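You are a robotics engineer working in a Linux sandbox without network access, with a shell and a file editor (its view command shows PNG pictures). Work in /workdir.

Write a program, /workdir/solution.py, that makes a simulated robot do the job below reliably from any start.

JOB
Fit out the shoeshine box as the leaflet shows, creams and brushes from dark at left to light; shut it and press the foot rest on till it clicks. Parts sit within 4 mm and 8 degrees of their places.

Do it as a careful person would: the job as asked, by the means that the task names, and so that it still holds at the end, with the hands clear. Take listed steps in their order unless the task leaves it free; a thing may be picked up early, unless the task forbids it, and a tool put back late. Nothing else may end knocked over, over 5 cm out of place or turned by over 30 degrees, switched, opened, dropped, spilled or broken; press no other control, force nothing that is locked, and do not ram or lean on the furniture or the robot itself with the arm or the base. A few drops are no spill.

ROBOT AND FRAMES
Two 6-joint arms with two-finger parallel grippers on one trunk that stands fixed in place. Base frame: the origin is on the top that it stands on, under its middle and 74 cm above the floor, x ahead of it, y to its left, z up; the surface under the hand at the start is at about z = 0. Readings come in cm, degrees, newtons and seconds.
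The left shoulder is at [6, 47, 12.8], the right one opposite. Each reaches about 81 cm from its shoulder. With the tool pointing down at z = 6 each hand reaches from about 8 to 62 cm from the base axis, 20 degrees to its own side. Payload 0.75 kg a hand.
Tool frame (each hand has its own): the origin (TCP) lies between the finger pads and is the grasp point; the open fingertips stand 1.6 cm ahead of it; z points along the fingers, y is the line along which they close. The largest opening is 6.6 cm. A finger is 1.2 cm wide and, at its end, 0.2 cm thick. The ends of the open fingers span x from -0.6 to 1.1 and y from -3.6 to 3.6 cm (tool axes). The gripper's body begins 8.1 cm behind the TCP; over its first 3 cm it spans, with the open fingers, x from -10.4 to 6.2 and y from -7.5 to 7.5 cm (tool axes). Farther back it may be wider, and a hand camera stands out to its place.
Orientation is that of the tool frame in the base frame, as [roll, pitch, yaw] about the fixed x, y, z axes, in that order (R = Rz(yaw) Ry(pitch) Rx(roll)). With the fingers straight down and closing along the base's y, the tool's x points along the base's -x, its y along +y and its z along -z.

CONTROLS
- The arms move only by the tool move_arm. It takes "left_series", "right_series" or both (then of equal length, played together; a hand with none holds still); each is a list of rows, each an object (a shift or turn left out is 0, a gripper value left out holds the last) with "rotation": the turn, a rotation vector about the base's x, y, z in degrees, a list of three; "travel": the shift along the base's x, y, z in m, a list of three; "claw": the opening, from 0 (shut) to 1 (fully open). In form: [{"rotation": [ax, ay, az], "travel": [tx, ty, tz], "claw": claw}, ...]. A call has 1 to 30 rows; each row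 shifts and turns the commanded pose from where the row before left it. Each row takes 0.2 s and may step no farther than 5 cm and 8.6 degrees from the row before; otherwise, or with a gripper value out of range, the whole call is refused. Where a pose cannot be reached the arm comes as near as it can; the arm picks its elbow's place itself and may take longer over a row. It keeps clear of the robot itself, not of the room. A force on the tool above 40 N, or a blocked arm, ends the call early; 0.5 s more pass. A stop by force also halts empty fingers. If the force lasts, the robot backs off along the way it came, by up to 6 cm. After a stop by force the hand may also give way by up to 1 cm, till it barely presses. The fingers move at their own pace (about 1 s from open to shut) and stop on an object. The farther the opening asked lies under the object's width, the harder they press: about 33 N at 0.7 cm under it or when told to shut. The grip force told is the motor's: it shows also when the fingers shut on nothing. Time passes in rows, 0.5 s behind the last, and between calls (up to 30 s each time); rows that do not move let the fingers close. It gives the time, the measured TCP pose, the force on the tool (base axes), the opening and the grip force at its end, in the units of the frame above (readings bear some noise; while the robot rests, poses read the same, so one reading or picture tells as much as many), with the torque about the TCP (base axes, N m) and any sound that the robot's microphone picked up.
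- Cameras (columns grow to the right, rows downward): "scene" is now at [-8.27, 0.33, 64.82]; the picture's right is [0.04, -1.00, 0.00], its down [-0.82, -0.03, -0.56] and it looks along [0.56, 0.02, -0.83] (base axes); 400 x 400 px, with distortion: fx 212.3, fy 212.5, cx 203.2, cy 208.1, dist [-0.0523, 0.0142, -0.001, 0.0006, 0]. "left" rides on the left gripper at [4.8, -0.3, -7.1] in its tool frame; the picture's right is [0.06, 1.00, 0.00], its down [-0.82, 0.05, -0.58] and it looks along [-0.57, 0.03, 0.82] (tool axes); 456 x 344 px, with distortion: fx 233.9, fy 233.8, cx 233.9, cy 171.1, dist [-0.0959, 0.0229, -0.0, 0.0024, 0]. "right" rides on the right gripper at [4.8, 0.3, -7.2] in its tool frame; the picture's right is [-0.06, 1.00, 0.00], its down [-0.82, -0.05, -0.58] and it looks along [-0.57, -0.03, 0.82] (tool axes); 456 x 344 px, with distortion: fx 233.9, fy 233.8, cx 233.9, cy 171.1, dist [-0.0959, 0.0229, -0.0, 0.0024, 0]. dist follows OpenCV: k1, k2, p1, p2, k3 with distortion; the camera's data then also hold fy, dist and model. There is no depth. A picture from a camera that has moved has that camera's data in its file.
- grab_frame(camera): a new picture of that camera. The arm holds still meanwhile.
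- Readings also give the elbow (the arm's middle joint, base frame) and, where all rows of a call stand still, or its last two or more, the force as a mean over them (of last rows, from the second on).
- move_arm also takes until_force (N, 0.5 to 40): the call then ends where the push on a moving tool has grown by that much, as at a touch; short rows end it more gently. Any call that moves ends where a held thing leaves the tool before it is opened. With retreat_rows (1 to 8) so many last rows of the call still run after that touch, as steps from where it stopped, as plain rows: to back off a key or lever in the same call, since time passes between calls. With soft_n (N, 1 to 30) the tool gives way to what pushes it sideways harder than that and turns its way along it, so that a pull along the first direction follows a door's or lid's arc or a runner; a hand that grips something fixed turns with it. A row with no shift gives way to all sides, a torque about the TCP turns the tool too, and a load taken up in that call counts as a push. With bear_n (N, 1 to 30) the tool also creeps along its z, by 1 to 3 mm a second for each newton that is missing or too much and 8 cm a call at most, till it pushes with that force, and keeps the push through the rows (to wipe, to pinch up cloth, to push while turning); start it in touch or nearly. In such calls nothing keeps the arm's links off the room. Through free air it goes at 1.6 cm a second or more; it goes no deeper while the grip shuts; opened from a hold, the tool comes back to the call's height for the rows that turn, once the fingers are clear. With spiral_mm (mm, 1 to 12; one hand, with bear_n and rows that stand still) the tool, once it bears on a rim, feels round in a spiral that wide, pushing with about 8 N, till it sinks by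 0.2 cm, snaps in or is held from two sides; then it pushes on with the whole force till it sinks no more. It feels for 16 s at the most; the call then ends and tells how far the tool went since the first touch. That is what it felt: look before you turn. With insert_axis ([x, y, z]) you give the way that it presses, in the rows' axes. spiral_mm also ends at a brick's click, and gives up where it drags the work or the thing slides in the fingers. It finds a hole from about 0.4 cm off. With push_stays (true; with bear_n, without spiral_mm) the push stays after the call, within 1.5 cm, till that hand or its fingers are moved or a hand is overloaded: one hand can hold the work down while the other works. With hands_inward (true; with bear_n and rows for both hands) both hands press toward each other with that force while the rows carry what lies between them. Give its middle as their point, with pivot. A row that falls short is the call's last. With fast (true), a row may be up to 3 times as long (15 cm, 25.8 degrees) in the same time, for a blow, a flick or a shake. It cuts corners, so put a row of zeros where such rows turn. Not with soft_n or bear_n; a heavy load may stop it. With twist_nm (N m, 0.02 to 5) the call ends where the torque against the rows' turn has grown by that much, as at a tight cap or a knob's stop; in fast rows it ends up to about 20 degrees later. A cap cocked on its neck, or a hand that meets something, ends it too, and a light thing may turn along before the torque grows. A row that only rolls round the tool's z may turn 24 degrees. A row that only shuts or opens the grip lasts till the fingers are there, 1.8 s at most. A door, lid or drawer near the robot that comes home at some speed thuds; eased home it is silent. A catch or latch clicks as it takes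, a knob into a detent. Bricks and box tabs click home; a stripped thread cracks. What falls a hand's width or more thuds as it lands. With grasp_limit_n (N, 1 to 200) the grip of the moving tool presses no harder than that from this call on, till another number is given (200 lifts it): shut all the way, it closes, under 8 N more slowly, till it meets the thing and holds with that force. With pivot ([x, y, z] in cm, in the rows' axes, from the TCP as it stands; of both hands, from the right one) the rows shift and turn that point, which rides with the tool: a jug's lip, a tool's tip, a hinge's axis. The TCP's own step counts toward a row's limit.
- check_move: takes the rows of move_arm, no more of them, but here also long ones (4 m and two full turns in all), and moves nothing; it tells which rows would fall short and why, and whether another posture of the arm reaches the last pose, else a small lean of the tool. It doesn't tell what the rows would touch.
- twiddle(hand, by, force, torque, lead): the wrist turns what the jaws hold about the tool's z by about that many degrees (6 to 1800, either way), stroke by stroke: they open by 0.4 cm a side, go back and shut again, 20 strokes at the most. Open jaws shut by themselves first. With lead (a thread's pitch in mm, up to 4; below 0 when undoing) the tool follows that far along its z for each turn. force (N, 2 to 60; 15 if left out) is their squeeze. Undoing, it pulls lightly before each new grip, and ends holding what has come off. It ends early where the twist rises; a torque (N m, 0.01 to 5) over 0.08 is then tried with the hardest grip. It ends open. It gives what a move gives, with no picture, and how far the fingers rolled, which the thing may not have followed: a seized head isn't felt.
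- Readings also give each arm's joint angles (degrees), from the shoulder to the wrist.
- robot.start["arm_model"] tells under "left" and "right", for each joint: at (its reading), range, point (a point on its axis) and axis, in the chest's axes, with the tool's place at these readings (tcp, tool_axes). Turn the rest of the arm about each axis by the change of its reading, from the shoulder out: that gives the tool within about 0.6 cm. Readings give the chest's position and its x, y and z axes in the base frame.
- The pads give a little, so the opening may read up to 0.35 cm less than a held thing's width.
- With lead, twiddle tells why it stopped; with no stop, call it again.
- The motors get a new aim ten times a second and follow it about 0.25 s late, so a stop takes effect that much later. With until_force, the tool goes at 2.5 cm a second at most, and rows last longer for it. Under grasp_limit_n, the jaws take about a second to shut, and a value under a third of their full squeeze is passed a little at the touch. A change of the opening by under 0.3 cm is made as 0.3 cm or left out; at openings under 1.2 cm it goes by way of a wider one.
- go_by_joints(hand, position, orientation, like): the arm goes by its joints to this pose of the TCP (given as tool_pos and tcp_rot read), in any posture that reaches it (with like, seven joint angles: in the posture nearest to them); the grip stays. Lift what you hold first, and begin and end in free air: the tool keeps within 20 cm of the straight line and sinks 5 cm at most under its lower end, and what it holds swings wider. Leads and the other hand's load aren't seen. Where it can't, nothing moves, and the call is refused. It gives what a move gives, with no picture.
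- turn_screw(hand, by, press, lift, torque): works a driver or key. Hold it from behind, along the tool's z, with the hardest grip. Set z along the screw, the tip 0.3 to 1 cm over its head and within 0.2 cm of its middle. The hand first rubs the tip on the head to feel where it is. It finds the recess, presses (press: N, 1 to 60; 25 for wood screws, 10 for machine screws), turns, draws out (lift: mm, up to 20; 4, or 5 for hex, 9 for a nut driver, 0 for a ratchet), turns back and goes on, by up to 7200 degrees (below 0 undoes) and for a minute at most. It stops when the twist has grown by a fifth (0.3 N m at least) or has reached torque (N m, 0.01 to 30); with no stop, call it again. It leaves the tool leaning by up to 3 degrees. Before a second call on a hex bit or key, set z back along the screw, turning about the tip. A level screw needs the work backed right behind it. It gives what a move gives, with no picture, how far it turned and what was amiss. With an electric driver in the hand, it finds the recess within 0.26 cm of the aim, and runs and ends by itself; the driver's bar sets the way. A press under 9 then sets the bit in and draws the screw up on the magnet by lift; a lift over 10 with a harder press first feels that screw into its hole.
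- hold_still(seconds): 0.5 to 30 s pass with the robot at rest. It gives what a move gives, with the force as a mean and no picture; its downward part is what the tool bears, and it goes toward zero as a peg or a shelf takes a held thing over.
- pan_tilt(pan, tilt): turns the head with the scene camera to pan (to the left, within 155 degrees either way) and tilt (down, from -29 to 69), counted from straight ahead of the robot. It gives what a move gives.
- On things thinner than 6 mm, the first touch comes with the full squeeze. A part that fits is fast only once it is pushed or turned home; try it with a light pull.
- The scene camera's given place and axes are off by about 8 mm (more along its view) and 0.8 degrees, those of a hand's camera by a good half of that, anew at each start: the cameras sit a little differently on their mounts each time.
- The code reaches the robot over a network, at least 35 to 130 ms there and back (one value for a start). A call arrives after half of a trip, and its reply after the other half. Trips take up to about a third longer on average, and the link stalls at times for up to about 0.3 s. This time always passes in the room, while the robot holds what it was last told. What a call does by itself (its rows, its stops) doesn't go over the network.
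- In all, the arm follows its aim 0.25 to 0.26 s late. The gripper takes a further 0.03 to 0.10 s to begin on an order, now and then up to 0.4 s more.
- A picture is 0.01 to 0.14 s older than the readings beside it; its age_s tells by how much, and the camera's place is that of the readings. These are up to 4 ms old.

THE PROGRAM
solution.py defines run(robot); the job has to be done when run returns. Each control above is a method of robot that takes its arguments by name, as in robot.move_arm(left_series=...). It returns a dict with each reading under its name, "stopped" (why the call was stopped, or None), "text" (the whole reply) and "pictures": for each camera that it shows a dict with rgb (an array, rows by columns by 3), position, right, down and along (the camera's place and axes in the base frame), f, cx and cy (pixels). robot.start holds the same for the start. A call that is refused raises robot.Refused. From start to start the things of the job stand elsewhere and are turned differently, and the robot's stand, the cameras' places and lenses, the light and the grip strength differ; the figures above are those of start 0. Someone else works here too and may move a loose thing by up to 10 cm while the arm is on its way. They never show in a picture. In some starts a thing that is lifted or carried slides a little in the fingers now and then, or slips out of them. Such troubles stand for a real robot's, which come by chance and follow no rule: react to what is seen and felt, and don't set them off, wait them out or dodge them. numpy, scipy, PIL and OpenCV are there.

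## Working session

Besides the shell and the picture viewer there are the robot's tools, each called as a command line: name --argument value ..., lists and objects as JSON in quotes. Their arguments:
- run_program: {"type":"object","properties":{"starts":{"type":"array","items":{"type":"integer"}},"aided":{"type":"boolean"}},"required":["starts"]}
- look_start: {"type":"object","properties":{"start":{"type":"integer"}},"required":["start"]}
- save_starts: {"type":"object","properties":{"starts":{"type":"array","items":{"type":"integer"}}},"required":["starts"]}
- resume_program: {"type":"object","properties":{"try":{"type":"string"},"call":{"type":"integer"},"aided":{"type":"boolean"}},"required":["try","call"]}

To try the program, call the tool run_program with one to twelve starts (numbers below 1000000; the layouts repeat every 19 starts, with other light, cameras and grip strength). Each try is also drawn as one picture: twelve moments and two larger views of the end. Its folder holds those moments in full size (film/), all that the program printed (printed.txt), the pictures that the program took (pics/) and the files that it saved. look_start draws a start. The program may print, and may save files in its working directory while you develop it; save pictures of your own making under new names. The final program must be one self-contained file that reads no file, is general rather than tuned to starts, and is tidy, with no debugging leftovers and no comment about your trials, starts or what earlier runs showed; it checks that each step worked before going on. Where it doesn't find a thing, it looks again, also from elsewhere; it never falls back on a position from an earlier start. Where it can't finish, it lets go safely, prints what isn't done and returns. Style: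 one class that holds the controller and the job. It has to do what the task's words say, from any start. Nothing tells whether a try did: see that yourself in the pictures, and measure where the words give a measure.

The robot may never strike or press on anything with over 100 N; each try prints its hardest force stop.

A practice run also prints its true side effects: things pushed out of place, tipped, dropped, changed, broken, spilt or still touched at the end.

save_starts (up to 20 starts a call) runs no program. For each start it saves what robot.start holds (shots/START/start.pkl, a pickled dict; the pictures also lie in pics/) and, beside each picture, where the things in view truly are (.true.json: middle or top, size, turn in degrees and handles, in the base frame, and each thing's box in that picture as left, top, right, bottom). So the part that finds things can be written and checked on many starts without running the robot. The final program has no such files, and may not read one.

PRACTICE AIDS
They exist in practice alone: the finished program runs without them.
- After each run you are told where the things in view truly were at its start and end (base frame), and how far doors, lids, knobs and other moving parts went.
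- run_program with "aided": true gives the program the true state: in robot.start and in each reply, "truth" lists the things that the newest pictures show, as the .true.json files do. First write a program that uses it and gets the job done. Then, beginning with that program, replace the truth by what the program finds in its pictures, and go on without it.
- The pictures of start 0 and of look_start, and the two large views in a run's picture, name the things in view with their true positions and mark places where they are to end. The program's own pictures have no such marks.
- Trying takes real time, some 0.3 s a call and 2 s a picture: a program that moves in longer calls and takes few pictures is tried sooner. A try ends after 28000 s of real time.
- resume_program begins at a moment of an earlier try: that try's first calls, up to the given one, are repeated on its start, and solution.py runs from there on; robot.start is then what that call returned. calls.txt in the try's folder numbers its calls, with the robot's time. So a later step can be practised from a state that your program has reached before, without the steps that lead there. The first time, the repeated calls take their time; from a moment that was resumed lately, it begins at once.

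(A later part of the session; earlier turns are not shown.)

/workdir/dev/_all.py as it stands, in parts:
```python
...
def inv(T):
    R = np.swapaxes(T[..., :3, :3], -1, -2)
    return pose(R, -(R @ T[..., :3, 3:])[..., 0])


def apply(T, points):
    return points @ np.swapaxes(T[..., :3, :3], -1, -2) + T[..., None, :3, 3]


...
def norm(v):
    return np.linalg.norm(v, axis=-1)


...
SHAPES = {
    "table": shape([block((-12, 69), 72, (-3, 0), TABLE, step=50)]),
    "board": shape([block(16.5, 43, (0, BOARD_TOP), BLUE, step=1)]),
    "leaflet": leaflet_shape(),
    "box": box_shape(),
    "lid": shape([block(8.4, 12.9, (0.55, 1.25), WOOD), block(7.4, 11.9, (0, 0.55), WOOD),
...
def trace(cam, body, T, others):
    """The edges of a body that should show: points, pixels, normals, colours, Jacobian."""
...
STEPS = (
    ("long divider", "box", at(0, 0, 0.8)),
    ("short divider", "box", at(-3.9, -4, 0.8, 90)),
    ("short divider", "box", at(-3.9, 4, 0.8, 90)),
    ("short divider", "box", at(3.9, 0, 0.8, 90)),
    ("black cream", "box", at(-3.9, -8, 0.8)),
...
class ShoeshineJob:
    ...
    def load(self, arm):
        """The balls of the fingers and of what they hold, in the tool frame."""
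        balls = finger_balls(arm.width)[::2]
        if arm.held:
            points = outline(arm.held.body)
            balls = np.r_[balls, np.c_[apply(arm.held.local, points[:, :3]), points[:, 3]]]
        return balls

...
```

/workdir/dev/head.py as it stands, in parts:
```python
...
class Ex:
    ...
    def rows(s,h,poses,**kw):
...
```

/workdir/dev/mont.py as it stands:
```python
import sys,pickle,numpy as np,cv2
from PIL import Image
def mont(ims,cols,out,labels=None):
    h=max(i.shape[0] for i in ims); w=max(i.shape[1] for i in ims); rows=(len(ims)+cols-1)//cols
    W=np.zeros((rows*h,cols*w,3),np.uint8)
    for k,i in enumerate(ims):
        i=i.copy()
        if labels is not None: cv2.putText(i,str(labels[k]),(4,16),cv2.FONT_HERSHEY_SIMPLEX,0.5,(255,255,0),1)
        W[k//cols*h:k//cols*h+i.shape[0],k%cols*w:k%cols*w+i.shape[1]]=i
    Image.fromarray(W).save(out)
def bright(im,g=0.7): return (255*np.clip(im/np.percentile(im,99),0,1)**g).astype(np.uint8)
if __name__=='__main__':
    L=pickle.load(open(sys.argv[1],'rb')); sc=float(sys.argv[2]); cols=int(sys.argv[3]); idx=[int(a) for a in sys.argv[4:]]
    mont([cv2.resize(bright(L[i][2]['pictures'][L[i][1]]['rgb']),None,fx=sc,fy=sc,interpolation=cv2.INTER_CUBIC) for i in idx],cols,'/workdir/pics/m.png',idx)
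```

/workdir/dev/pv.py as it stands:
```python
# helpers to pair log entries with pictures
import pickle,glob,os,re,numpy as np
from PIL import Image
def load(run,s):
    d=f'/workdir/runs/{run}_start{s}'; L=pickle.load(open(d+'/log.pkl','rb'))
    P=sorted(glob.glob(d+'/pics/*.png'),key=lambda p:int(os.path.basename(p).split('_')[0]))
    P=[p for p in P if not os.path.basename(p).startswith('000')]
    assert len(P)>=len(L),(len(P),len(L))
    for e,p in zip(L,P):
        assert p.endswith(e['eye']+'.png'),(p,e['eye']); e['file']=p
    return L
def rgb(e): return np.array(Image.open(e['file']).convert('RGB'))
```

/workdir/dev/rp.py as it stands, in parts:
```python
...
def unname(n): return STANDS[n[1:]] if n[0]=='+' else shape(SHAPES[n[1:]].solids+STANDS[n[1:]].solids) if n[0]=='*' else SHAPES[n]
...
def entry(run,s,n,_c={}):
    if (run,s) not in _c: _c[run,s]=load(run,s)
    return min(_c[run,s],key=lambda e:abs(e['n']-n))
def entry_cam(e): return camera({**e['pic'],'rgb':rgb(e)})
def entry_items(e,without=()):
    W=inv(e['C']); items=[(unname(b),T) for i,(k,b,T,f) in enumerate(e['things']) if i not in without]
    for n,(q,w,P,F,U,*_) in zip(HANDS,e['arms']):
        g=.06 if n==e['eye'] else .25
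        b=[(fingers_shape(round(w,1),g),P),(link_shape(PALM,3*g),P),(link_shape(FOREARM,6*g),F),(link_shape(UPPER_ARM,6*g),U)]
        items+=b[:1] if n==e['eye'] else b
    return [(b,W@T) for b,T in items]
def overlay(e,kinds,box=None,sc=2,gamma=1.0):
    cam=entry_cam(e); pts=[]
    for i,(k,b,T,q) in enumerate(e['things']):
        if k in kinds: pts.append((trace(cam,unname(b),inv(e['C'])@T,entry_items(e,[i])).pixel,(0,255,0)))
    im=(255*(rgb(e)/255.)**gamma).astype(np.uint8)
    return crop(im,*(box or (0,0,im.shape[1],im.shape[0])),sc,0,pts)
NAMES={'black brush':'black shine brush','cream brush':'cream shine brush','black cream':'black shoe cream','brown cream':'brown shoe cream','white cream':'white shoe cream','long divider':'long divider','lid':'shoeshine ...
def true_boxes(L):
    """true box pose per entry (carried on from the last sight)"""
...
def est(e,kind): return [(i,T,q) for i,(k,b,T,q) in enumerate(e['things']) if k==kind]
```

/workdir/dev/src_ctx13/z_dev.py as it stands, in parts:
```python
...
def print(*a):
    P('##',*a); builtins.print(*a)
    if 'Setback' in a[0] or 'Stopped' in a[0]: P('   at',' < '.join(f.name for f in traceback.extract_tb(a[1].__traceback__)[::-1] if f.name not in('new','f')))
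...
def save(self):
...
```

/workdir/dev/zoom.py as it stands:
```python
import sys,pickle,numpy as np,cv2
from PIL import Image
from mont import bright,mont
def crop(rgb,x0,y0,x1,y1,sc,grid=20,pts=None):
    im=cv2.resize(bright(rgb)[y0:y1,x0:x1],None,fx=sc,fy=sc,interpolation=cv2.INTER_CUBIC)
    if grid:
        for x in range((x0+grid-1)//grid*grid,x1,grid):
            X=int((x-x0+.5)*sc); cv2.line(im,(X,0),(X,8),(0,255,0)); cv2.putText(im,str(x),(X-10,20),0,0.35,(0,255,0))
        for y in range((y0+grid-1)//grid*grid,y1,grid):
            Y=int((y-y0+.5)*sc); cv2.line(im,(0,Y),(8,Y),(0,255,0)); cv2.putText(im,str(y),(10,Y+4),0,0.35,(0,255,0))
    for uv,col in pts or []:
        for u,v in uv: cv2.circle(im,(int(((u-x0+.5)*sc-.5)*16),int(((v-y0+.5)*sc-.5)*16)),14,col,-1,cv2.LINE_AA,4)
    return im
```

```bash
cd /workdir && cat dev/rp.py dev/x4.py; sed -n 1,248p src/e_plan.py
```

```text
exec(open('/workdir/dev/lib.py').read())
from pv import load,rgb
ALL={**SHAPES,**{'+'+k:v for k,v in STANDS.items()}}
def unname(n): return STANDS[n[1:]] if n[0]=='+' else shape(SHAPES[n[1:]].solids+STANDS[n[1:]].solids) if n[0]=='*' else SHAPES[n]
def restore(run,s,n):
    job=ShoeshineJob.__new__(ShoeshineJob); job.__dict__=pickle.load(open(f'/workdir/runs/{run}_start{s}/ckpt{n}.pkl','rb'))
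    for t in job.nodes:
        if hasattr(t,'body'): t.body=unname(t.body)
    return job
def moves(run,s): return pickle.load(open(f'/workdir/runs/{run}_start{s}/moves.pkl','rb'))
def entry(run,s,n,_c={}):
    if (run,s) not in _c: _c[run,s]=load(run,s)
    return min(_c[run,s],key=lambda e:abs(e['n']-n))
def entry_cam(e): return camera({**e['pic'],'rgb':rgb(e)})
def entry_items(e,without=()):
    W=inv(e['C']); items=[(unname(b),T) for i,(k,b,T,f) in enumerate(e['things']) if i not in without]
    for n,(q,w,P,F,U,*_) in zip(HANDS,e['arms']):
        g=.06 if n==e['eye'] else .25
        b=[(fingers_shape(round(w,1),g),P),(link_shape(PALM,3*g),P),(link_shape(FOREARM,6*g),F),(link_shape(UPPER_ARM,6*g),U)]
        items+=b[:1] if n==e['eye'] else b
    return [(b,W@T) for b,T in items]
def overlay(e,kinds,box=None,sc=2,gamma=1.0):
    cam=entry_cam(e); pts=[]
    for i,(k,b,T,q) in enumerate(e['things']):
        if k in kinds: pts.append((trace(cam,unname(b),inv(e['C'])@T,entry_items(e,[i])).pixel,(0,255,0)))
    im=(255*(rgb(e)/255.)**gamma).astype(np.uint8)
    return crop(im,*(box or (0,0,im.shape[1],im.shape[0])),sc,0,pts)
NAMES={'black brush':'black shine brush','cream brush':'cream shine brush','black cream':'black shoe cream','brown cream':'brown shoe cream','white cream':'white shoe cream','long divider':'long divider','lid':'shoeshine lid','foot rest':'foot rest','shoe horn':'shoe horn','dauber':'round dauber','short divider':'short divider'}
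def true_boxes(L):
    """true box pose per entry (carried on from the last sight)"""
    B=at(47,-.5,.9); out=[]
    for e in L:
        T={t['name']:t for t in e['truth'] or []}
        if 'shoeshine box' in T: t=T['shoeshine box']; B=at(*t['centre'][:2],.9,t['yaw']-90)@at(0,-.3)
        elif 'long divider' in T and abs(T['long divider']['centre'][2]-3.7)<.05: t=T['long divider']; B=at(*t['centre'][:2],.9,t['yaw']-90)
        out.append(B)
    return out
def est(e,kind): return [(i,T,q) for i,(k,b,T,q) in enumerate(e['things']) if k==kind]
# signed true offsets of contents at last sight (box frame)
from rp import *
A={}
for d in sorted(glob.glob(f'/workdir/runs/{sys.argv[1]}_start*')):
    L=pickle.load(open(d+'/log.pkl','rb')); Bs=true_boxes(L); last={}
    for e,B in zip(L,Bs):
        for t in e['truth'] or []:
            for st,(k,sup,pl) in enumerate(STEPS[:9]):
                if NAMES[k]==t['name']:
                    o=apply(inv(B@pl),np.array(t['centre']))[0]-SHAPES[k].centre
                    if norm(o)<.9: last[st]=o
    for st,o in last.items(): A.setdefault(st,[]).append(o)
for st,o in sorted(A.items()): o=np.array(o); print(st,len(o),o.mean(0),o.std(0),'max %.2f'%norm(o).max())


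# ---------------------------------------------------------------- planning

def handling(turns, pinches, gate=0.0, entries=((0, 0),), drops=(0.1,), tilts=(0,), awkward=np.inf):
    """How a kind of part is handled.

    turns: in how many ways, about its z, it may be put in; only round parts have a choice.
    pinches: the places where it can be held.
    gate: the height over its seat at which it enters a groove or hole.
    entries: ways to pass the box's rim with room to spare, as a shift away from the wall and a turn.
    drops, tilts: the heights and the tilts about y at which it may be let go; it lands toward its tilt.
    awkward: the cost of a plan from which on the part is first set down in a better place."""
    releases = [(pose(turn(1, tilt), (-0.02 * tilt, 0, drop + 2 * np.radians(abs(tilt)))),
                 drop * (0.3 if gate else 1) + 0.04 * abs(tilt))
                for drop in drops for tilt in tilts]
    return SimpleNamespace(turns=pose(turn(2, np.arange(turns) * 360 / turns)), pinches=pinches,
                           gate=gate, entries=entries, releases=releases, awkward=awkward)


def pinch(axis, width, ys, zs, cost=0.0, xs=(0,), depth=0.0):
    """Points where the fingers close along a part's axis, their tips reaching this much deeper than usual."""
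    return SimpleNamespace(axis=axis, width=width, points=spots(xs, ys, zs), cost=cost, depth=depth)


FALLEN = 3.0  # the cost of a pinch that is meant for a part that has fallen over
JAR = handling(24, [pinch(0, 4.7, [0], [4.3], 0.1), pinch(0, 4.64, [0], [2.4]), pinch(0, 4.64, [0], [0.9], FALLEN)],
               drops=(0.1, 0.5))
BRUSH = handling(1, [pinch(0, 4, (-3.6, -2.4, -1.2, 0, 1.2, 2.4, 3.6), [2.7]),
                     pinch(2, 3.4, (-3, 0, 3), [1.7], FALLEN)],
                 drops=(0.1, 0.5, 0.9), tilts=(0, -3, 3, -6, 6, -9, 9))
HANDLING = {
    "long divider": handling(1, [pinch(0, 0.6, (-10.5, -9, -7.5, -6.5, 6.5, 7.5, 9, 10.5), (2, 2.8)),
                                 pinch(2, 4, (-10, -6.5, -2, 2, 6.5, 10), [2], FALLEN)],
                             gate=4.1, entries=((0, -15), (0, 15)), drops=(0.1, 1.5)),
    "short divider": handling(1, [pinch(0, 0.6, (-2.6, -1.3, 0, 1.3, 2.6), (2, 2.8)),
                                  pinch(2, 4, (-2, 0, 2), [2], FALLEN, (-0.55, 0.55))],
                              gate=4.1, entries=((0.7, 0),), drops=(0.1, 1.5)),
    "black cream": JAR, "brown cream": JAR, "white cream": JAR,
    "black brush": BRUSH, "cream brush": BRUSH,
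    "lid": handling(1, [pinch(0, 4, (-1, 0, 1), [2.8])], gate=0.55, drops=(0,), awkward=1.5),
    "foot rest": handling(1, [pinch(0, 4, (-2.6, -1.8), [1.1]), pinch(0, 5.1, [2.3], [1.85], 1.2, depth=1),
                              pinch(0, 5.1, [2.3], [1.85], 1.4, depth=0.4), pinch(2, 2.1, (0, 2), [1.05], FALLEN)],
                          gate=1.05, drops=(0.3,)),
    "dauber": handling(24, [pinch(0, 2.5, [0], [6.9]), pinch(0, 1.2, [0], [4], 0.5)], gate=2.2, drops=(0, 0.7)),
    "shoe horn": handling(1, [pinch(1, 0.4, [0], (3.5, 5, 6.5, 8, 9.2)), pinch(0, 3, (-0.65, 0.65), [2], FALLEN)],
                          gate=3.2, drops=(0, 1.2)),
}
# The leaflet's steps: the part, what it sits on, and its place there.
STEPS = (
    ("long divider", "box", at(0, 0, 0.8)),
    ("short divider", "box", at(-3.9, -4, 0.8, 90)),
    ("short divider", "box", at(-3.9, 4, 0.8, 90)),
    ("short divider", "box", at(3.9, 0, 0.8, 90)),
    ("black cream", "box", at(-3.9, -8, 0.8)),
    ("brown cream", "box", at(-3.9, 0, 0.8)),
    ("white cream", "box", at(-3.9, 8, 0.8)),
    ("black brush", "box", at(3.9, -6.1, 0.8)),
    ("cream brush", "box", at(3.9, 6.1, 0.8)),
    ("lid", "box", at(0, 0, 6.85)),
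    ("foot rest", "lid", at(0, 0, 4.45)),
    ("dauber", "box", at(-3.2, 14.9, 0.8)),
    ("dauber", "box", at(3.2, 14.9, 0.8)),
    ("shoe horn", "box", at(0, -14.85, 0.8)),
)
LID_STEP = [kind for kind, _, _ in STEPS].index("lid")
LARGE = ("board", "leaflet", "box", "lid")
WANTED = Counter(["board", "leaflet", "box"] + [kind for kind, _, _ in STEPS])

LOWEST = np.array([-170, -60, 27, -168, 12, -168])
HIGHEST = np.array([170, 67, 150, 168, 108, 168])
EASY = np.array([10, 6, 14, 15, 15, 15])  # a joint this far inside its range costs nothing
LEVERS = np.array([1, 1, 0.8, 0.35, 0.35, 0.25])  # cm that the hand moves for a degree
ARM_ROOM, PALM_ROOM = (1.0, 3.0), (0.7, 2.2)  # the least room, and ample room
STANDOFF = 6.0
HANDOVER_COST = 2.5
# How the hand may differ from a true grasp, and at what cost.
SKEWS = ([(at(yaw=side * angle), cost) for angle, cost in ((0, 0), (5, 1), (10, 3), (15, 6)) for side in (-1, 1)][1:]
         + [(pose(turn(axis, angle), 0.4 * Z), 4.0) for axis in (0, 1) for angle in (-8, 8)])


def strain(room, least, ample):
    """Nothing with ample room, 1 with the least that is allowed, infinite below that."""
    return np.where(room < least, np.inf, (np.maximum(ample - room, 0) / (ample - least)) ** 2)


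def posture_cost(q):
    return strain(np.minimum(q - LOWEST, HIGHEST - q), 0, EASY).sum(-1)


def in_range(q, start):
    """Whether joint angles keep to their ranges, or at least get no worse than at the start."""
    return ((q > np.minimum(LOWEST - 5, start - 1)) & (q < np.maximum(HIGHEST + 3, start + 1))).all(-1)


def arm_clearance(obstacles, upper, fore):
    return np.minimum(clearance(obstacles, upper, UPPER_BALLS, ARM_ROOM[1]),
                      clearance(obstacles, fore, FORE_BALLS, ARM_ROOM[1]))


def reach_cost(arm, stations, width, obstacles, finger_room):
    """The cost of the worst of some tool poses, for many such sets (the first index is the station's)."""
    q = solve(arm, np.array(stations))
    leaps = np.abs(np.diff(q, axis=0)).max((0, 2), initial=0) > 45
    costs = posture_cost(q) + np.where(leaps, np.inf, 0)
    width = np.broadcast_to(width, q.shape[1])
    for angles, cost in zip(q, costs):
        left = np.isfinite(costs).all(0)
        cost[left] += strain(arm_clearance(obstacles, *links(arm, angles[left])[:2]), *ARM_ROOM)
        for room in (PALM_ROOM, finger_room):
            left = np.isfinite(costs).all(0)
            balls = PALM_BALLS if room is PALM_ROOM else finger_balls(width[left])
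            cost[left] += strain(clearance(obstacles, links(arm, angles[left])[2], balls, room[1]), *room)
    return costs.max(0)


@lru_cache(maxsize=None)
def grasps(kind):
    """Tool poses in the part's frame that hold it, with their widths and costs."""
    poses, widths, costs, body = [], [], [], SHAPES[kind]
    for hold in HANDLING[kind].pinches:
        facing = np.roll(np.eye(3), hold.axis - 1, 0) @ turn(1, np.arange(0, 360, 10))
        for point in hold.points:
            for flip in (0, 180):
                poses += list(pose(facing @ turn(2, flip), point) @ at(*(hold.depth * Z - PINCH)))
                widths += [hold.width] * len(facing)
                costs += [hold.cost + 0.08 * norm(point - body.centre)] * len(facing)
    poses, widths, costs, itself = np.array(poses), np.array(widths), np.array(costs), [(body, at())]
    keep = ((clearance(itself, poses, finger_balls(widths + 0.7), 1) > 0.25)
            & (clearance(itself, poses, PALM_BALLS, 2) > 1))
    return SimpleNamespace(poses=poses[keep], widths=widths[keep], costs=costs[keep])


@lru_cache(maxsize=None)
def all_grasps(kind):
    """The same for each of the turns in which the part may be put in."""
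    table, turns = grasps(kind), HANDLING[kind].turns
    return SimpleNamespace(poses=(turns[:, None] @ table.poses).reshape(-1, 4, 4),
                           widths=np.tile(table.widths, len(turns)), costs=np.tile(table.costs, len(turns)))


def varied(poses, costs, count, gap=2.5):
    """The indices of some cheap tool poses that differ from each other."""
    return spaced(apply(poses, np.array([PINCH, PINCH, PINCH, (2, 0, -6)])).reshape(-1, 12), costs, count, gap)


def backed(T, length):
    return T @ at(z=-length)


def picking_cost(arm, tools, widths, obstacles, rise):
    """For each tool pose, the least cost of picking there, and the pose, a little askew if need be."""
    best, where = np.full(len(tools), np.inf), tools.copy()
    pinches = apply(tools, PINCH[None])[:, 0]
    for skew, extra in SKEWS:
        k = np.nonzero(best > extra)[0]
        T = shifted(skew @ shifted(tools[k], -pinches[k]), pinches[k])
        stations = [T, backed(T, STANDOFF / 2), backed(T, STANDOFF), shifted(T, rise * Z)]
        cost = extra + reach_cost(arm, stations, widths[k] + 0.6, obstacles, (0.15, 0.9))
        better = cost < best[k]
        best[k[better]], where[k[better]] = cost[better], T[better]
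    return best, where


def placing_cost(arm, kind, seat, rise, grips, widths, obstacles):
    """For each grip, the least cost of putting the part on its seat, and the pose to let go in."""
    turns = HANDLING[kind].turns
    best, where = np.full(len(grips), np.inf), np.zeros((len(grips), 4, 4))
    for release, extra in HANDLING[kind].releases:
        tools = ((release @ turns)[:, None] @ grips).reshape(-1, 4, 4)
        stations = [seat @ shifted(tools, height * Z) for height in np.array([0, 0.4, 1]) * (rise - release[2, 3])]
        cost = extra + reach_cost(arm, stations, np.tile(widths + 0.4, len(turns)), obstacles, (0.05, 0.6))
        cost = cost.reshape(len(turns), -1)
        better = cost.min(0) < best
        best[better], where[better] = cost.min(0)[better], (release @ turns)[cost.argmin(0)][better]
    return best, where


def sharing_cost(grip, width, others, widths):
    """The cost of a second hand taking hold beside a first that then draws back."""
    first = [(body, backed(grip, back)) for back in (0, STANDOFF)
             for body in (fingers_shape(round(width + 1, 1)), link_shape(PALM))]
    cost = np.zeros(len(others))
    for back in (0, STANDOFF):
        left = np.isfinite(cost)
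        cost[left] += strain(clearance(first, backed(others[left], back), PALM_BALLS, 3.5), 1.5, 3.5)
        left = np.isfinite(cost)
        fingers = finger_balls(widths[left] + 1.2)
        cost[left] += strain(clearance(first, backed(others[left], back), fingers, 1.5), 0.5, 1.5)
    return cost


@lru_cache(maxsize=None)
def sharing_row(kind, k):
    """For each grasp of a kind, the cost of sharing the part with grasp k."""
    table, every = grasps(kind), all_grasps(kind)
    costs = sharing_cost(table.poses[k], table.widths[k], every.poses, every.widths)
    return costs.reshape(-1, len(table.poses)).min(0)


def relay_cost(kind, onward):
    """For each grasp, the cost of handing over to another hand whose grasps cost this much."""
    table = grasps(kind)
    rows = [onward[k] + sharing_row(kind, k) for k in varied(table.poses, onward, 12, 4)]
    return HANDOVER_COST + table.costs + np.min(rows + [np.full(len(onward), np.inf)], 0)


@lru_cache(maxsize=1)
def attitudes():
    return Rotation.random(1500, random_state=0).as_matrix()


def meeting(body, giver, grip, taker, other, places, obstacles):
    """The least cost of a hand-over at one of some places, and the part's pose there."""
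    parts = pose(attitudes()[:, None], places).reshape(-1, 4, 4) @ at(*-(grip[:3, 3] + other[:3, 3]) / 2)
    sides = [(arm, np.array([parts @ G, backed(parts @ G, STANDOFF)])) for arm, G in ((giver, grip), (taker, other))]
    ease = 0.02 * parts[:, 2, 3] + 0.002 * angle_between(parts[:, :3, 2], Z)
    few = np.argsort(ease + sum(posture_cost(solve(arm, tools)).sum(0) for arm, tools in sides))[:150]
    cost = ease[few] + sum(reach_cost(arm, tools[:, few], WIDEST, obstacles, (3, 5)) for arm, tools in sides)
    cost += strain(clearance(obstacles, parts[few], outline(body), 4), 2, 4)
    return cost.min(), parts[few[cost.argmin()]]


def viewpoints(mount, target, distances, tilts):
    """Tool poses from which the hand's camera has a point in the free part of its picture."""
    toward = turn(2, np.arange(0, 360, 20))[:, None] @ turn(1, 180 - np.array(tilts))
    eyes = pose(toward, target).reshape(-1, 1, 4, 4) @ pose(position=-np.outer(distances, Z))
    return eyes.reshape(-1, 1, 4, 4) @ pose(turn(2, np.arange(0, 360, 20)) @ turn(0, -15)) @ inv(mount)


def resample(points, lengths, shares):
    along = np.r_[0, np.cumsum(lengths + 1e-9)]
    return np.stack([np.interp(shares * along[-1], along, column) for column in points.T], -1)


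def best_route(arm, routes, load, obstacles):
    """Of some routes through joint space with the same ends, the roomiest short one."""
    lengths = norm(np.diff(routes, axis=1) * LEVERS)
    count = int(lengths.sum(1).max() / 2.5) + 8
    q = np.array([resample(route, steps, np.linspace(0, 1, count)) for route, steps in zip(routes, lengths)])
    upper, fore, tool = links(arm, q)
    cost = 0.02 * lengths.sum(1) + np.where(in_range(q, q[0, 0]).all(1), 0, np.inf)
    for room, least, ample in ((arm_clearance(obstacles, upper, fore), 1.2, ARM_ROOM[1]),
                               (clearance(obstacles, tool, PALM_BALLS, 4), 1.5, 4),
                               (clearance(obstacles, tool, load, 4), 1.5, 4)):
        least = min(least, room[0, [0, -1]].min() - 0.2)
        cost += strain(room, least, ample).mean(1) * lengths.sum(1) * 0.5
    return routes[cost.argmin()] if np.isfinite(cost.min()) else None
```

```bash
cd /workdir && sed -n 1,300p src/f_job.py
```

```text
# ------------------------------------------------------------- the controller

PLAY = 0.7 * np.array([0.25, 0.85, 0.7, 0.2, 0.3, 0.25])  # how far friction holds each joint back
ARM_DOUBT = (1, 1, 1, 3, 3, 3, 1)  # the offsets of the six joints, and the sag
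DRIFT = 0.12 ** 2 * np.array([0.3, 0.5, 0.5, 1, 1, 1, 0.1])  # the variance that a long move adds to these
MOUNT_DOUBT = (0.3, 0.3, 0.55, 0.45, 0.45, 0.45)
HEAD_DOUBT = (0.6, 0.6, 0.9, 0.7, 0.7, 0.7)
PARKED = np.array([0, -5, 72, 0, 85, 0])
LAID_OUT = at(yaw=45)  # things are at first taken to stand upright, with a yaw between -45 and 135
GAZES = ((0, 56), (0, 66), (0, 44), (30, 56), (-30, 56))
SLIDES = 1.2 * np.array([0 * X, X, -X, Z, -Z])  # where a part that has slid is looked for, in the tool frame
PUSH = 1.1  # how far the hand is commanded beyond a touch while it feels a part in
SETBACKS = 8  # for one step, before the job is given up


def sag(arm, q):
    """How hard the hand's weight pulls on each joint."""
    heights = links(arm, q[..., None, :] + 0.01 * np.eye(7, 6, -1))[2][..., 2, 3]
    return (heights[..., :1] - heights[..., 1:]) / 0.01


def tool_reading(reply, name):
    rotation = Rotation.from_euler("xyz", reply[name + "_tcp_rot"], degrees=True)
    return pose(rotation.as_matrix(), reply[name + "_tool_pos"])


def arm_at_start(start, name):
    """An arm's geometry, its state and its camera's given mount."""
    arm = arm_geometry(start["arm_model"][name], np.array(start["chest position"]))
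    arm.name, arm.held, arm.width = name, None, start[name + "_gripper_width"]
    arm.reading = arm.command = solve(arm, tool_reading(start, name))
    arm.lead, arm.side, arm.adrift = np.zeros(6), np.zeros(6), True
    arm.lens = camera(start["pictures"][name])
    arm.mount = inv(tool_reading(start, name)) @ arm.lens.given
    return arm


def foot_corners(body):
    return body.half * np.array([(1, 1, 0), (-1, 1, 0), (1, -1, 0), (-1, -1, 0)])


def has_slid(thing, planned, slack=1.0):
    return norm(twist(at(*-PINCH) @ thing.local @ inv(planned) @ at(*PINCH)) / (0.5, 0.5, 0.5, 4, 4, 4)) > slack


def in_hand(thing, slide, swing, rock=0.0):
    """The covariance of a held part's pose: it may slide and swing between the pads, and rock if it is round."""
    rock += 0.3 * swing * (thing.body.solids[0].form == "drum")
    return spread((slide, 0.06 * rock, slide, rock, swing, rock), inv(thing.local) @ at(*PINCH))


class ShoeshineJob:
    """Keeps track of the scene, moves the arms and works through the leaflet's steps.

    Whatever goes wrong raises a RuntimeError; the hands then draw back, the scene is
    looked over again, and the step goes on from where things are."""

    def __init__(self, robot):
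        self.robot, self.random = robot, np.random.default_rng(0)
        self.done, self.setbacks, self.clicked = set(), 0, False
        self.inspections = [range(LID_STEP), range(LID_STEP, len(STEPS))]
        self.troubles = (RuntimeError, ValueError, LookupError, robot.Refused)
        self.moved, self.posts, self.last_seen, self.reached_for, self.surveyed = set(), [], None, None, False
        self.arms = [arm_at_start(robot.start, name) for name in HANDS]
        self.arms[0].other, self.arms[1].other = self.arms[::-1]
        self.clear_filter()

    # ------------------------------------------------------------ the filter

    def clear_filter(self):
        """Know nothing but the robot's own figures and the table."""
        self.covariance, self.nodes, self.things = np.zeros((0, 0)), [], []
        for arm in self.arms:
            arm.index, arm.errors = self.extend(np.diag(np.square(ARM_DOUBT))), np.zeros(7)
            arm.eye = self.add_node(arm, arm.mount, spread(MOUNT_DOUBT), name=arm.name)
            self.refresh(arm)
        given = camera(self.robot.start["pictures"]["scene"]).given
        self.head = self.add_node(None, given, spread(HEAD_DOUBT), name="scene", given=given)
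        self.add_thing("table", SHAPES["table"], at(), np.zeros((6, 6)))

    def extend(self, covariance):
        size = len(self.covariance)
        self.covariance = block_diag(self.covariance, covariance)
        return slice(size, len(self.covariance))

    def add_node(self, parent, local, covariance, **fields):
        """A frame whose uncertain pose is given in its parent's frame."""
        node = SimpleNamespace(parent=parent, local=local, index=self.extend(covariance), **fields)
        self.nodes.append(node)
        return node

    def add_thing(self, kind, body, local, covariance):
        """A thing that was lost comes back as the same frame, so what sits on it comes along."""
        lost = [node for node in self.nodes if getattr(node, "kind", None) == kind and node.lost]
        thing = lost[0] if lost else self.add_node(None, local, covariance, kind=kind)
        thing.body, thing.step, thing.lost, thing.sure = body, None, False, kind not in WANTED
        thing.misses, thing.votes, thing.quality = 0, 0.0, None
        self.things.append(thing)
        return thing

    def forget(self, thing):
        """A thing is not where it was thought to be, and has to be found again."""
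        thing.parent, thing.local = None, self.place_of(thing)
        self.last_seen = apply(thing.local, thing.body.centre)[0]
        self.things = [other for other in self.things if other is not thing]
        self.done.discard(thing.step)
        thing.lost = True

    def thing(self, kind):
        for thing in self.things:
            if thing.kind == kind:
                return thing
        raise RuntimeError(f"the {kind} is not to be seen")

    def missing(self):
        return list(WANTED - Counter(thing.kind for thing in self.things))

    def in_doubt(self):
        """The kinds of things that are missing, unsure or moved; with a part in hand, only the large ones."""
        kinds = {*self.missing(), *(thing.kind for thing in self.things if not thing.sure), *self.moved}
        return sorted(kinds & set(LARGE if any(arm.held for arm in self.arms) else WANTED))

    def offsets(self, arm, q):
        return arm.errors[:6] + arm.errors[6] * sag(arm, q)

    def refresh(self, arm):
        """Where the arm truly is, and how that depends on its errors."""
        arm.angles = arm.reading + self.offsets(arm, arm.reading)
        arm.upper_pose, arm.fore_pose, arm.pose = links(arm, arm.angles)
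        moved = links(arm, arm.angles + 0.001 * np.eye(6))[2] @ inv(arm.pose)
        rates = np.array([twist(T) for T in moved]).T / 0.001
        arm.slopes = np.c_[rates, rates @ sag(arm, arm.reading)]

    def note(self, arm, tool):
        """Take in a new reading of the tool's pose; the offsets drift as the joints move."""
        reading = solve(arm, tool)
        self.loosen(arm, np.diag(DRIFT * min(norm(reading - arm.reading) / 60, 1)))
        arm.reading = reading
        self.refresh(arm)

    def is_arm(self, node):
        return any(node is arm for arm in self.arms)

    def place_of(self, node):
        if node is None:
            return at()
        return node.pose if self.is_arm(node) else self.place_of(node.parent) @ node.local

    def slopes(self, node):
        """How a frame moves, in the base frame, with the filter's errors."""
        if node is None:
            return np.zeros((6, len(self.covariance)))
        H = self.slopes(None if self.is_arm(node) else node.parent)
        H[:, node.index] = node.slopes if self.is_arm(node) else adjoint(self.place_of(node))
        return H

    def relative_slopes(self, node, other):
        return adjoint(inv(self.place_of(node))) @ (self.slopes(node) - self.slopes(other))

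    def reset(self, thing, parent, local, covariance):
        thing.parent, thing.local = parent, local
        self.covariance[thing.index] = self.covariance[:, thing.index] = 0
        self.covariance[thing.index, thing.index] = covariance

    def loosen(self, thing, covariance):
        self.covariance[thing.index, thing.index] += covariance

    def update(self, H, root, u, information):
        change, self.covariance = learnt(self.covariance, H, root, u, information)
        for node in self.nodes:
            node.local = node.local @ motion(change[node.index])
        for arm in self.arms:
            arm.errors = arm.errors + change[arm.index]
            self.refresh(arm)

    # ---------------------------------------------------------------- seeing

    def bodies(self, *without):
        return [(t.body, self.place_of(t)) for t in self.things if all(t is not w for w in without)]

    def arm_bodies(self, arm, grown=0.0):
        return [(fingers_shape(round(arm.width, 1), grown), arm.pose), (link_shape(PALM, 3 * grown), arm.pose),
                (link_shape(FOREARM, 6 * grown), arm.fore_pose),
                (link_shape(UPPER_ARM, 6 * grown), arm.upper_pose)]

    def robot_in_view(self, eye):
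        return [item for arm in self.arms
                for item in (self.arm_bodies(arm, 0.06)[:1] if arm.eye is eye else self.arm_bodies(arm, 0.25))]

    def scenery(self, eye, *without):
        """All that a camera may see, in its own frame."""
        return seen_from(self.place_of(eye), self.bodies(*without) + self.robot_in_view(eye))

    def stray(self, thing):
        """The covariance of what may have happened to a thing unnoticed."""
        if self.is_arm(thing.parent):
            return in_hand(thing, 0.6, 9)
        if thing.parent and HANDLING[thing.kind].gate:
            return spread((0.15, 0.15, 1.0, 4, 1.5, 1), at(*thing.body.centre))
        doubt = (0.4, 0.4, 1.0, 4, 4, 4) if thing.parent else (0.9, 0.9, 0.02, 0.1, 0.1, 3)
        return lying(thing.body, self.place_of(thing), doubt)

    def mishaps(self, thing):
        """Poses far from the expected one: a held part may have swung, a seated one may have stuck."""
        if self.is_arm(thing.parent):
            return at(*PINCH) @ pose(turn(1, np.outer((1, -1), (20, 40, 60, 80)).ravel())) @ at(*-PINCH) @ thing.local
        return shifted(thing.local, np.outer((2, 4), Z)) if thing.parent else []

    def fit_to(self, cam, eye, thing, others, extra=0):
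        """Fit a thing to a picture within its doubt; a fit far beyond that has no merit."""
        H, T = self.relative_slopes(thing, eye), inv(self.place_of(eye)) @ self.place_of(thing)
        blur = 0.012 + (0.003 if eye is self.head else 0.0012) * norm(apply(T, thing.body.centre)[0])
        noise = spread([blur] * 3 + [np.degrees(blur / norm(thing.body.half))] * 3, at(*thing.body.centre))
        fit = align(cam, thing.body, T, H @ self.covariance @ H.T + noise + extra, others)
        if fit:
            fit.slopes, fit.start, fit.leap = H, thing.local, fit.u @ fit.u
            fit.merit = fit.quality * (fit.leap < 25)
        return fit

    def wide_fit(self, cam, eye, thing, others, starts, bar, gain):
        """The best fit from some poses with much doubt, if it beats a bar and its colours gain this much."""
        expected, fits = thing.local, []
        for start in starts:
            thing.local = start
            fits.append(self.fit_to(cam, eye, thing, others, self.stray(thing)))
        thing.local = expected
        fit = max((f for f in fits if f and f.amount > 10), key=lambda f: f.merit - 0.01 * f.leap, default=None)
        if not fit or fit.merit - 0.01 * fit.leap < bar:
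            return None
        old, new = (evidence(cam, thing.body, T, others).gain
                    for T in (inv(self.place_of(eye)) @ self.place_of(thing), fit.pose))
        return fit if new > old + gain else None

    def may_wander(self, thing, eye):
        """Whether a thing is loose and this camera could tell where it went; only the head sees all the leaflet."""
        return thing.parent is None and thing.kind != "board" and (thing.kind != "leaflet" or eye is self.head)

    def measure(self, cam, eye, thing, keen=False):
        """Learn from a thing's fit, searching more widely if it is poor; its quality is None if little shows.

        Held and seated parts are searched for most widely in a keen look, one that is taken for their sake."""
        others, held = self.scenery(eye, thing), self.is_arm(thing.parent)
        fit, searches = self.fit_to(cam, eye, thing, others), []
        merit, shows = (fit.merit, fit.amount > 10) if fit else (0.0, False)
        if keen and held or shows and merit < 0.42 and (keen or self.may_wander(thing, eye)):
            starts = (thing.local, *(self.mishaps(thing) if keen and merit < 0.42 else ()))
            searches.append((starts, max(0.44, merit + 0.1) if keen else max(0.55, merit + 0.2), -0.15))
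        if held and shows and merit < 0.62 and eye is not self.head:
            searches.append((shifted(thing.local, SLIDES), max(0.48, merit + 0.1), 0.3))
        wider = filter(None, (self.wide_fit(cam, eye, thing, others, *search) for search in searches))
        if best := max(wider, key=lambda each: each.merit, default=None):
            fit, merit, thing.local = best, best.merit, best.start
            self.loosen(thing, self.stray(thing))
        if merit > 0.33:
            self.update(fit.slopes, fit.root, fit.u, fit.information)
        thing.quality = merit * (merit > 0.33) if fit and fit.amount > 8 else None

    def look(self, eye, last=None, keen=False):
        """Take a picture and measure all things in it, the surest first and the one that matters last."""
        cam = camera(self.robot.grab_frame(camera=eye.name)["pictures"][eye.name])
        if eye is self.head:
            eye.local, eye.given = cam.given @ inv(eye.given) @ eye.local, cam.given
        else:
            self.note(eye.parent, cam.given @ inv(eye.parent.mount))
        balance(cam, self.scenery(eye))
        for thing in sorted(self.things[1:], key=lambda t: (t is last, t.kind != "box", -norm(t.body.half))):
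            self.measure(cam, eye, thing, keen and thing is last)
        for thing in [thing for thing in self.things if thing.kind in WANTED and self.may_wander(thing, eye)]:
            if thing.quality == 0:
                self.question(cam, eye, thing)
            elif thing.quality and not thing.sure and eye is not self.head:
                self.confirm(cam, eye, thing)
        return cam

    def question(self, cam, eye, thing):
        """A loose thing does not fit the picture: see whether it stands elsewhere or is gone."""
        view, T, others = self.place_of(eye), self.place_of(thing), self.scenery(eye, thing)
        here = evidence(cam, thing.body, inv(view) @ T, others)
        if here.pixels < 60 or here.share < 0.2:
            return

        def ground(points, margin):
            return np.where(norm(points[:, :2] - T[:2, 3]) < 14 + margin, 0, -np.inf)

        rests = shifted(T, -T[:3, 3] * (1, 1, 0))[None]
        fit = find(sight(cam, view, others), thing.body, rests, ground)
        if convincing(fit, thing.kind):
            if apart(thing.body, T, fit.rest) > 1.5:
                self.moved.add(thing.kind)
                thing.sure, thing.votes = False, 0.0
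            self.adopt(eye, thing, fit)
        elif here.gain < -0.3:
            thing.sure = False

    def adopt(self, eye, thing, fit):
        """Put a thing where a search has found it; of ways round that look alike, it keeps its former one."""
        flip = flip_toward(thing.body, fit.rest, self.place_of(thing), self.whim(np.zeros(4)))
        rest = fit.rest @ flip
```

```bash
cd /workdir/dev && cat > b2.py <<'EOF'
# b2.py RUNGLOB KIND: est error (box frame) at last looks before release, true shift at release
from rp import *
kind=sys.argv[2]; st=[k for k,_,_ in STEPS].index(kind); R=[]
for d in sorted(glob.glob(f'/workdir/runs/{sys.argv[1]}_start*')):
    L=pickle.load(open(d+'/log.pkl','rb')); Bs=true_boxes(L); rows=[]
    for e,B in zip(L,Bs):
        if e['step']!=st or not est(e,kind) or not est(e,'box'): continue
        t=[t for t in e['truth'] or [] if t['name']==NAMES[kind]]
        if not t: continue
        t=t[0]; S=B@STEPS[st][2]; tr=apply(inv(S),np.array(t['centre']))[0]-SHAPES[kind].centre
        E=inv(est(e,'box')[0][1]@STEPS[st][2])@est(e,kind)[0][1]; es=apply(E,SHAPES[kind].centre)[0]-SHAPES[kind].centre
        if norm(tr[:2])<2 and tr[2]<10: rows.append((e['n'],e['eye'],tr,es-tr,t['tilt'],est(e,kind)[0][2]))
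    held=[r for r in rows if r[2][2]>.3]; free=[r for r in rows if r[2][2]<=.3]
    if not held or not free: continue
    print(d.split('/')[-1],' '.join('%s%s'%(r[1][0],r[3].round(2)) for r in held[-4:]).replace('0.','.'),'| true',free[0][2][:2],'err',free[min(1,len(free)-1)][3][:2])
    R.append(np.r_[held[-2][3],held[-1][3],free[0][2][:2]])
R=np.array(R); print(R.mean(0),R.std(0)); print(np.corrcoef(R[:,4],R[:,7])[0,1],np.corrcoef(R[:,3],R[:,6])[0,1])
EOF
python3 b2.py '0[23][1567]' 'black brush' | sed 's/  */ /g'; python3 b2.py '0[23][1567]' 'cream brush' | tail -2;  python3 x4.py '0[23][1567]'
```

```text
021_start48 l[ .05 -.19 -.01] r[ .07 -.09 -.03] l[ .05 -.18 -.03] r[ .03 -.04 -.04] | true [0. 0.] err [-0.03 0.13]
021_start49 l[ .16 -.23 . ] r[ .07 -.3 .01] l[ .08 .01 -.33] r[ .1 -. -.21] | true [-0.2 -0.2] err [0.07 0.12]
021_start50 l[ .07 -.21 -.04] r[ .04 -.13 -.06] l[ .03 -.16 .01] r[ .03 -.08 -.01] | true [ 0. -0.] err [-0.02 0.01]
021_start51 l[ .1 -.09 -.03] r[ .06 -.03 -.03] l[ .17 -.16 -.04] r[ .12 -.09 -.07] | true [0. 0.] err [0.03 0.07]
021_start52 l[ .05 -.25 -.03] r[-.04 -.34 -.16] l[ .04 -.19 -.04] r[-.08 -.27 -.08] | true [0. 0.] err [-0.03 0.09]
021_start53 l[ .05 -.1 -.02] r[ .06 -.1 .02] l[-.05 -.03 -.09] r[-.01 -.04 -.04] | true [-0.1 -0.1] err [0.01 0.04]
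021_start54 l[ .08 -.4 -.07] r[ .04 -.48 -.07] l[ .19 -.35 .01] r[ .07 -.47 -.07] | true [0. 0.2] err [0.06 0.02]
021_start55 l[ .09 -.18 -.08] r[ .08 -.08 -.07] l[ .14 -.15 -.06] r[ .12 -.04 -.09] | true [0.1 0.1] err [-0.01 0.02]
025_start56 l[ .05 -.16 . ] r[ .07 -.04 -.02] l[ .06 -.06 .01] r[ .08 .06 -.01] | true [ 0. -0.1] err [0.02 0.09]
025_start57 l[ .12 -.1 -.06] r[ .04 -.06 -.09] l[ .14 -.04 -.07] r[ .09 .01 -.12] | true [-0.2 0. ] err [0.05 0. ]
025_start58 l[ .13 -.24 -.06] r[ .06 -.1 -.03] l[ .12 -.12 -. ] r[ .08 -.02 .01] | true [-0.1 -0.1] err [0.02 0.12]
025_start59 l[ .05 -.12 .01] r[ .06 -.14 .01] l[ .06 -.06 .03] r[ .06 -.1 .03] | true [0.01 0.07] err [-0.01 0.02]
025_start60 l[ .09 -.12 -.06] r[ .07 -.17 -.11] l[ .14 -.09 -.11] r[ .12 -.12 -.15] | true [ 0. -0.1] err [0.04 0.04]
025_start61 l[ .15 -.17 .01] r[ .04 -.11 -. ] l[ .14 -.12 -.03] r[ .06 -.04 -.07] | true [-0.2 0. ] err [0.09 0.02]
025_start62 l[ .11 -.1 -.03] r[-.02 -.07 -.04] l[ .11 -.11 -.16] r[ .01 -.05 -.15] | true [-0.1 -0.1] err [0.07 0.13]
025_start63 l[ .05 -.16 .03] r[-.02 -.17 -.11] l[ .04 -.11 -.06] r[-.01 -.11 -.09] | true [-0.1 0. ] err [ 0.02 -0.01]
025_start64 l[ .1 -.13 -.04] r[ .13 -.05 -.01] l[ .03 -.08 -.02] r[ .08 -.07 -.03] | true [0. 0.] err [-0.05 0.1 ]
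025_start65 l[-.04 -.17 -.04] r[ . -.08 -.03] l[-.02 -.14 -.03] r[ .02 -.06 -.03] | true [0. 0.1] err [-0.07 0.14]
026_start66 l[ .05 -.09 .05] r[-.02 -.11 . ] l[ .04 -.02 -.03] r[ .03 -.06 -.03] | true [0. 0.] err [-0.04 0.08]
026_start67 l[ .05 -.13 .03] r[ . .05 -.15] l[-. -.09 -.03] r[-.03 .05 -.06] | true [0. 0.1] err [-0.07 0.05]
026_start68 l[ .14 -.16 -.02] r[ .1 -.05 -.03] l[ . -.22 -.01] r[ .03 -.08 . ] | true [-0.1 0.1] err [-0.01 0.1 ]
026_start69 l[ .11 -.2 -.1 ] r[ .07 -.15 -.11] l[ .05 -.12 -.11] r[-.04 -.06 -.12] | true [0. 0.1] err [-0.02 0.05]
026_start70 l[-.02 -.23 -.05] r[ .03 -.29 -.07] l[ . -.29 . ] r[ .04 -.33 -.04] | true [0.01 0.07] err [-0.05 0.09]
026_start71 l[-.02 -.23 .01] r[-.04 -.08 -.04] l[-.02 -.11 -.01] r[-.04 -.03 -.04] | true [0. 0.1] err [0.02 0.04]
026_start72 l[ .09 -.08 -.01] r[ .15 -.09 .06] l[ .06 -.04 -.03] r[ .11 -.05 -. ] | true [0.1 0. ] err [0.02 0.03]
026_start73 l[ .09 -.31 -.06] r[ .17 -.29 -.04] l[ .03 -.11 .05] r[ .09 -.03 -. ] | true [ 0. -0.1] err [0.04 0.12]
027_start67 l[ .02 -.35 -.11] r[ .03 -.19 -.09] l[ .04 -.28 -.04] r[ .02 -.12 -.03] | true [0.1 0.2] err [-0.06 0.12]
027_start70 l[ .02 -.15 .03] r[ .05 -.14 .01] l[ .08 -.01 .03] r[ .13 -.08 -.01] | true [0.1 0. ] err [-0.04 0.03]
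027_start74 l[ .18 -.12 -.04] r[ .11 -.15 -.05] l[ .12 -.12 -.04] r[ .06 -.18 -.04] | true [0. 0.] err [0.08 0.04]
027_start75 l[ .06 -.22 -.06] r[-.01 -.11 -.06] l[ .04 -.13 -.06] r[-.03 -.06 .01] | true [ 0. -0.1] err [0. 0.05]
027_start77 r[-.05 -.07 .01] l[-.15 -.03 .06] r[-.01 -.06 -.24] l[-.11 .01 -.26] | true [0.11 0.07] err [-0.07 0.01]
027_start78 l[ .06 -.09 -.04] r[ .02 -.15 -.03] l[ .09 -.07 -.1 ] r[ .05 -.14 -.09] | true [-0.1 -0.1] err [-0.02 0.12]
027_start79 l[ .16 -.18 -.06] r[ .04 -.14 -.04] l[ .21 -.06 -.04] r[ .09 -.07 -.01] | true [-0.2 0.1] err [0.1 0.15]
027_start80 l[ .02 -.22 -.04] r[ .01 -.14 -.02] l[ .01 -.17 -.1 ] r[ .05 -.11 -.06] | true [0. 0.1] err [0.05 0.1 ]
027_start81 l[ .12 -.18 .02] r[ .13 -.2 -.1 ] l[ .16 -.16 -.02] r[ .07 -.16 -.05] | true [-0.1 0. ] err [ 0.05 -0.01]
031_start70 l[ .07 -.27 .01] r[ .08 -.33 -.05] l[-.02 -.23 -.03] r[ .01 -.27 -.04] | true [0. 0.2] err [0. 0.09]
031_start76 l[-.03 -.22 .03] r[ . -.16 .04] l[-.04 -.12 -.03] r[ .01 -.08 -. ] | true [0.2 0.1] err [-0.11 0.04]
031_start77 l[ .09 -.35 -.09] r[ .07 -.43 -.1 ] l[ .07 -.32 -.1 ] r[ .2 -.49 -1.21] | true [-0.1 0.4] err [-0. -0.12]
031_start81 l[ .19 -.32 -.02] r[ .11 -.36 .01] l[ .17 -.26 -.01] r[ .07 -.3 -.03] | true [-0.1 0.4] err [0.02 0.06]
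031_start82 l[ .08 -.21 .04] r[ .12 -.21 -.03] l[-.04 -.22 -.02] r[ .04 -.23 -.02] | true [0.1 0.2] err [-0.02 0.05]
031_start83 l[ .01 -.14 .03] r[ .13 -.03 . ] l[ . -.03 -.09] r[ .02 .03 -.06] | true [0.3 0. ] err [-0.01 0.04]
031_start84 l[ .12 -.1 -.11] r[ .04 -.15 -.11] l[ .13 -.03 -.07] r[ .09 -.13 -.09] | true [0. 0.] err [-0.04 0.07]
031_start85 l[ .14 -.25 -.04] r[ .1 -.28 -.05] l[ .07 -.14 -.03] r[ .02 -.19 -.05] | true [-0.1 0.2] err [-0. 0.04]
[ 0.06 -0.13 -0.05 0.05 -0.11 -0.08 -0.02 0.04] [0.07 0.08 0.07 0.06 0.12 0.18 0.1 0.12]
-0.6288841306202364 -0.1910731792715332
[ 0.02 -0.01 -0.    0.02 -0.01 -0.01  0.01  0.07] [0.07 0.06 0.04 0.04 0.06 0.04 0.1  0.12]
-0.1296568040134967 0.048188758545684676
0 44 [-0.01 -0.02  0.  ] [0.04 0.06 0.  ] max 0.14
1 44 [-0.01  0.02  0.  ] [0.04 0.06 0.  ] max 0.14
2 43 [-0.03  0.    0.  ] [0.05 0.06 0.  ] max 0.14
3 43 [-0.01  0.    0.  ] [0.05 0.06 0.  ] max 0.14
4 43 [-0.01 -0.03 -0.  ] [0.08 0.08 0.  ] max 0.22
5 43 [ 0.03 -0.   -0.  ] [0.09 0.07 0.  ] max 0.22
6 43 [ 0.04 -0.01 -0.  ] [0.09 0.08 0.  ] max 0.24
7 43 [-0.01  0.05 -0.  ] [0.1  0.13 0.  ] max 0.51
8 43 [ 0.01  0.07 -0.  ] [0.1  0.12 0.  ] max 0.36
```

```bash
cd /workdir/dev && cat > b3.py <<'EOF'
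from rp import *
from PIL import Image
run,s=sys.argv[1],int(sys.argv[2]); kind=sys.argv[4]; ims=[]
for n in map(int,sys.argv[3].split(',')):
    e=entry(run,s,n); cam=entry_cam(e); i,T,q=est(e,kind)[0]
    px=trace(cam,unname(e['things'][i][1]),inv(e['C'])@T,entry_items(e,[i])).pixel
    c=px.mean(0); h=max(np.ptp(px,axis=0).max()/2+14,50); x0,y0=int(max(c[0]-h,0)),int(max(c[1]-h,0)); box=(x0,y0,int(x0+2*h),int(y0+2*h)); sc=max(1,int(round(480/(2*h))))
    a=overlay(e,[],box,sc,.55); b=overlay(e,[kind],box,sc,.55)
    ims.append(np.vstack([np.array(Image.fromarray(np.asarray(x)).resize((480,480))) for x in (a,b)]))
Image.fromarray(np.hstack(ims)).save('/workdir/pics/m.png')
EOF
grep -n "def crop" -A14 lib.py; python3 b3.py 031 81 513,514,516,517 'black brush'
```

```text
(no output)
```

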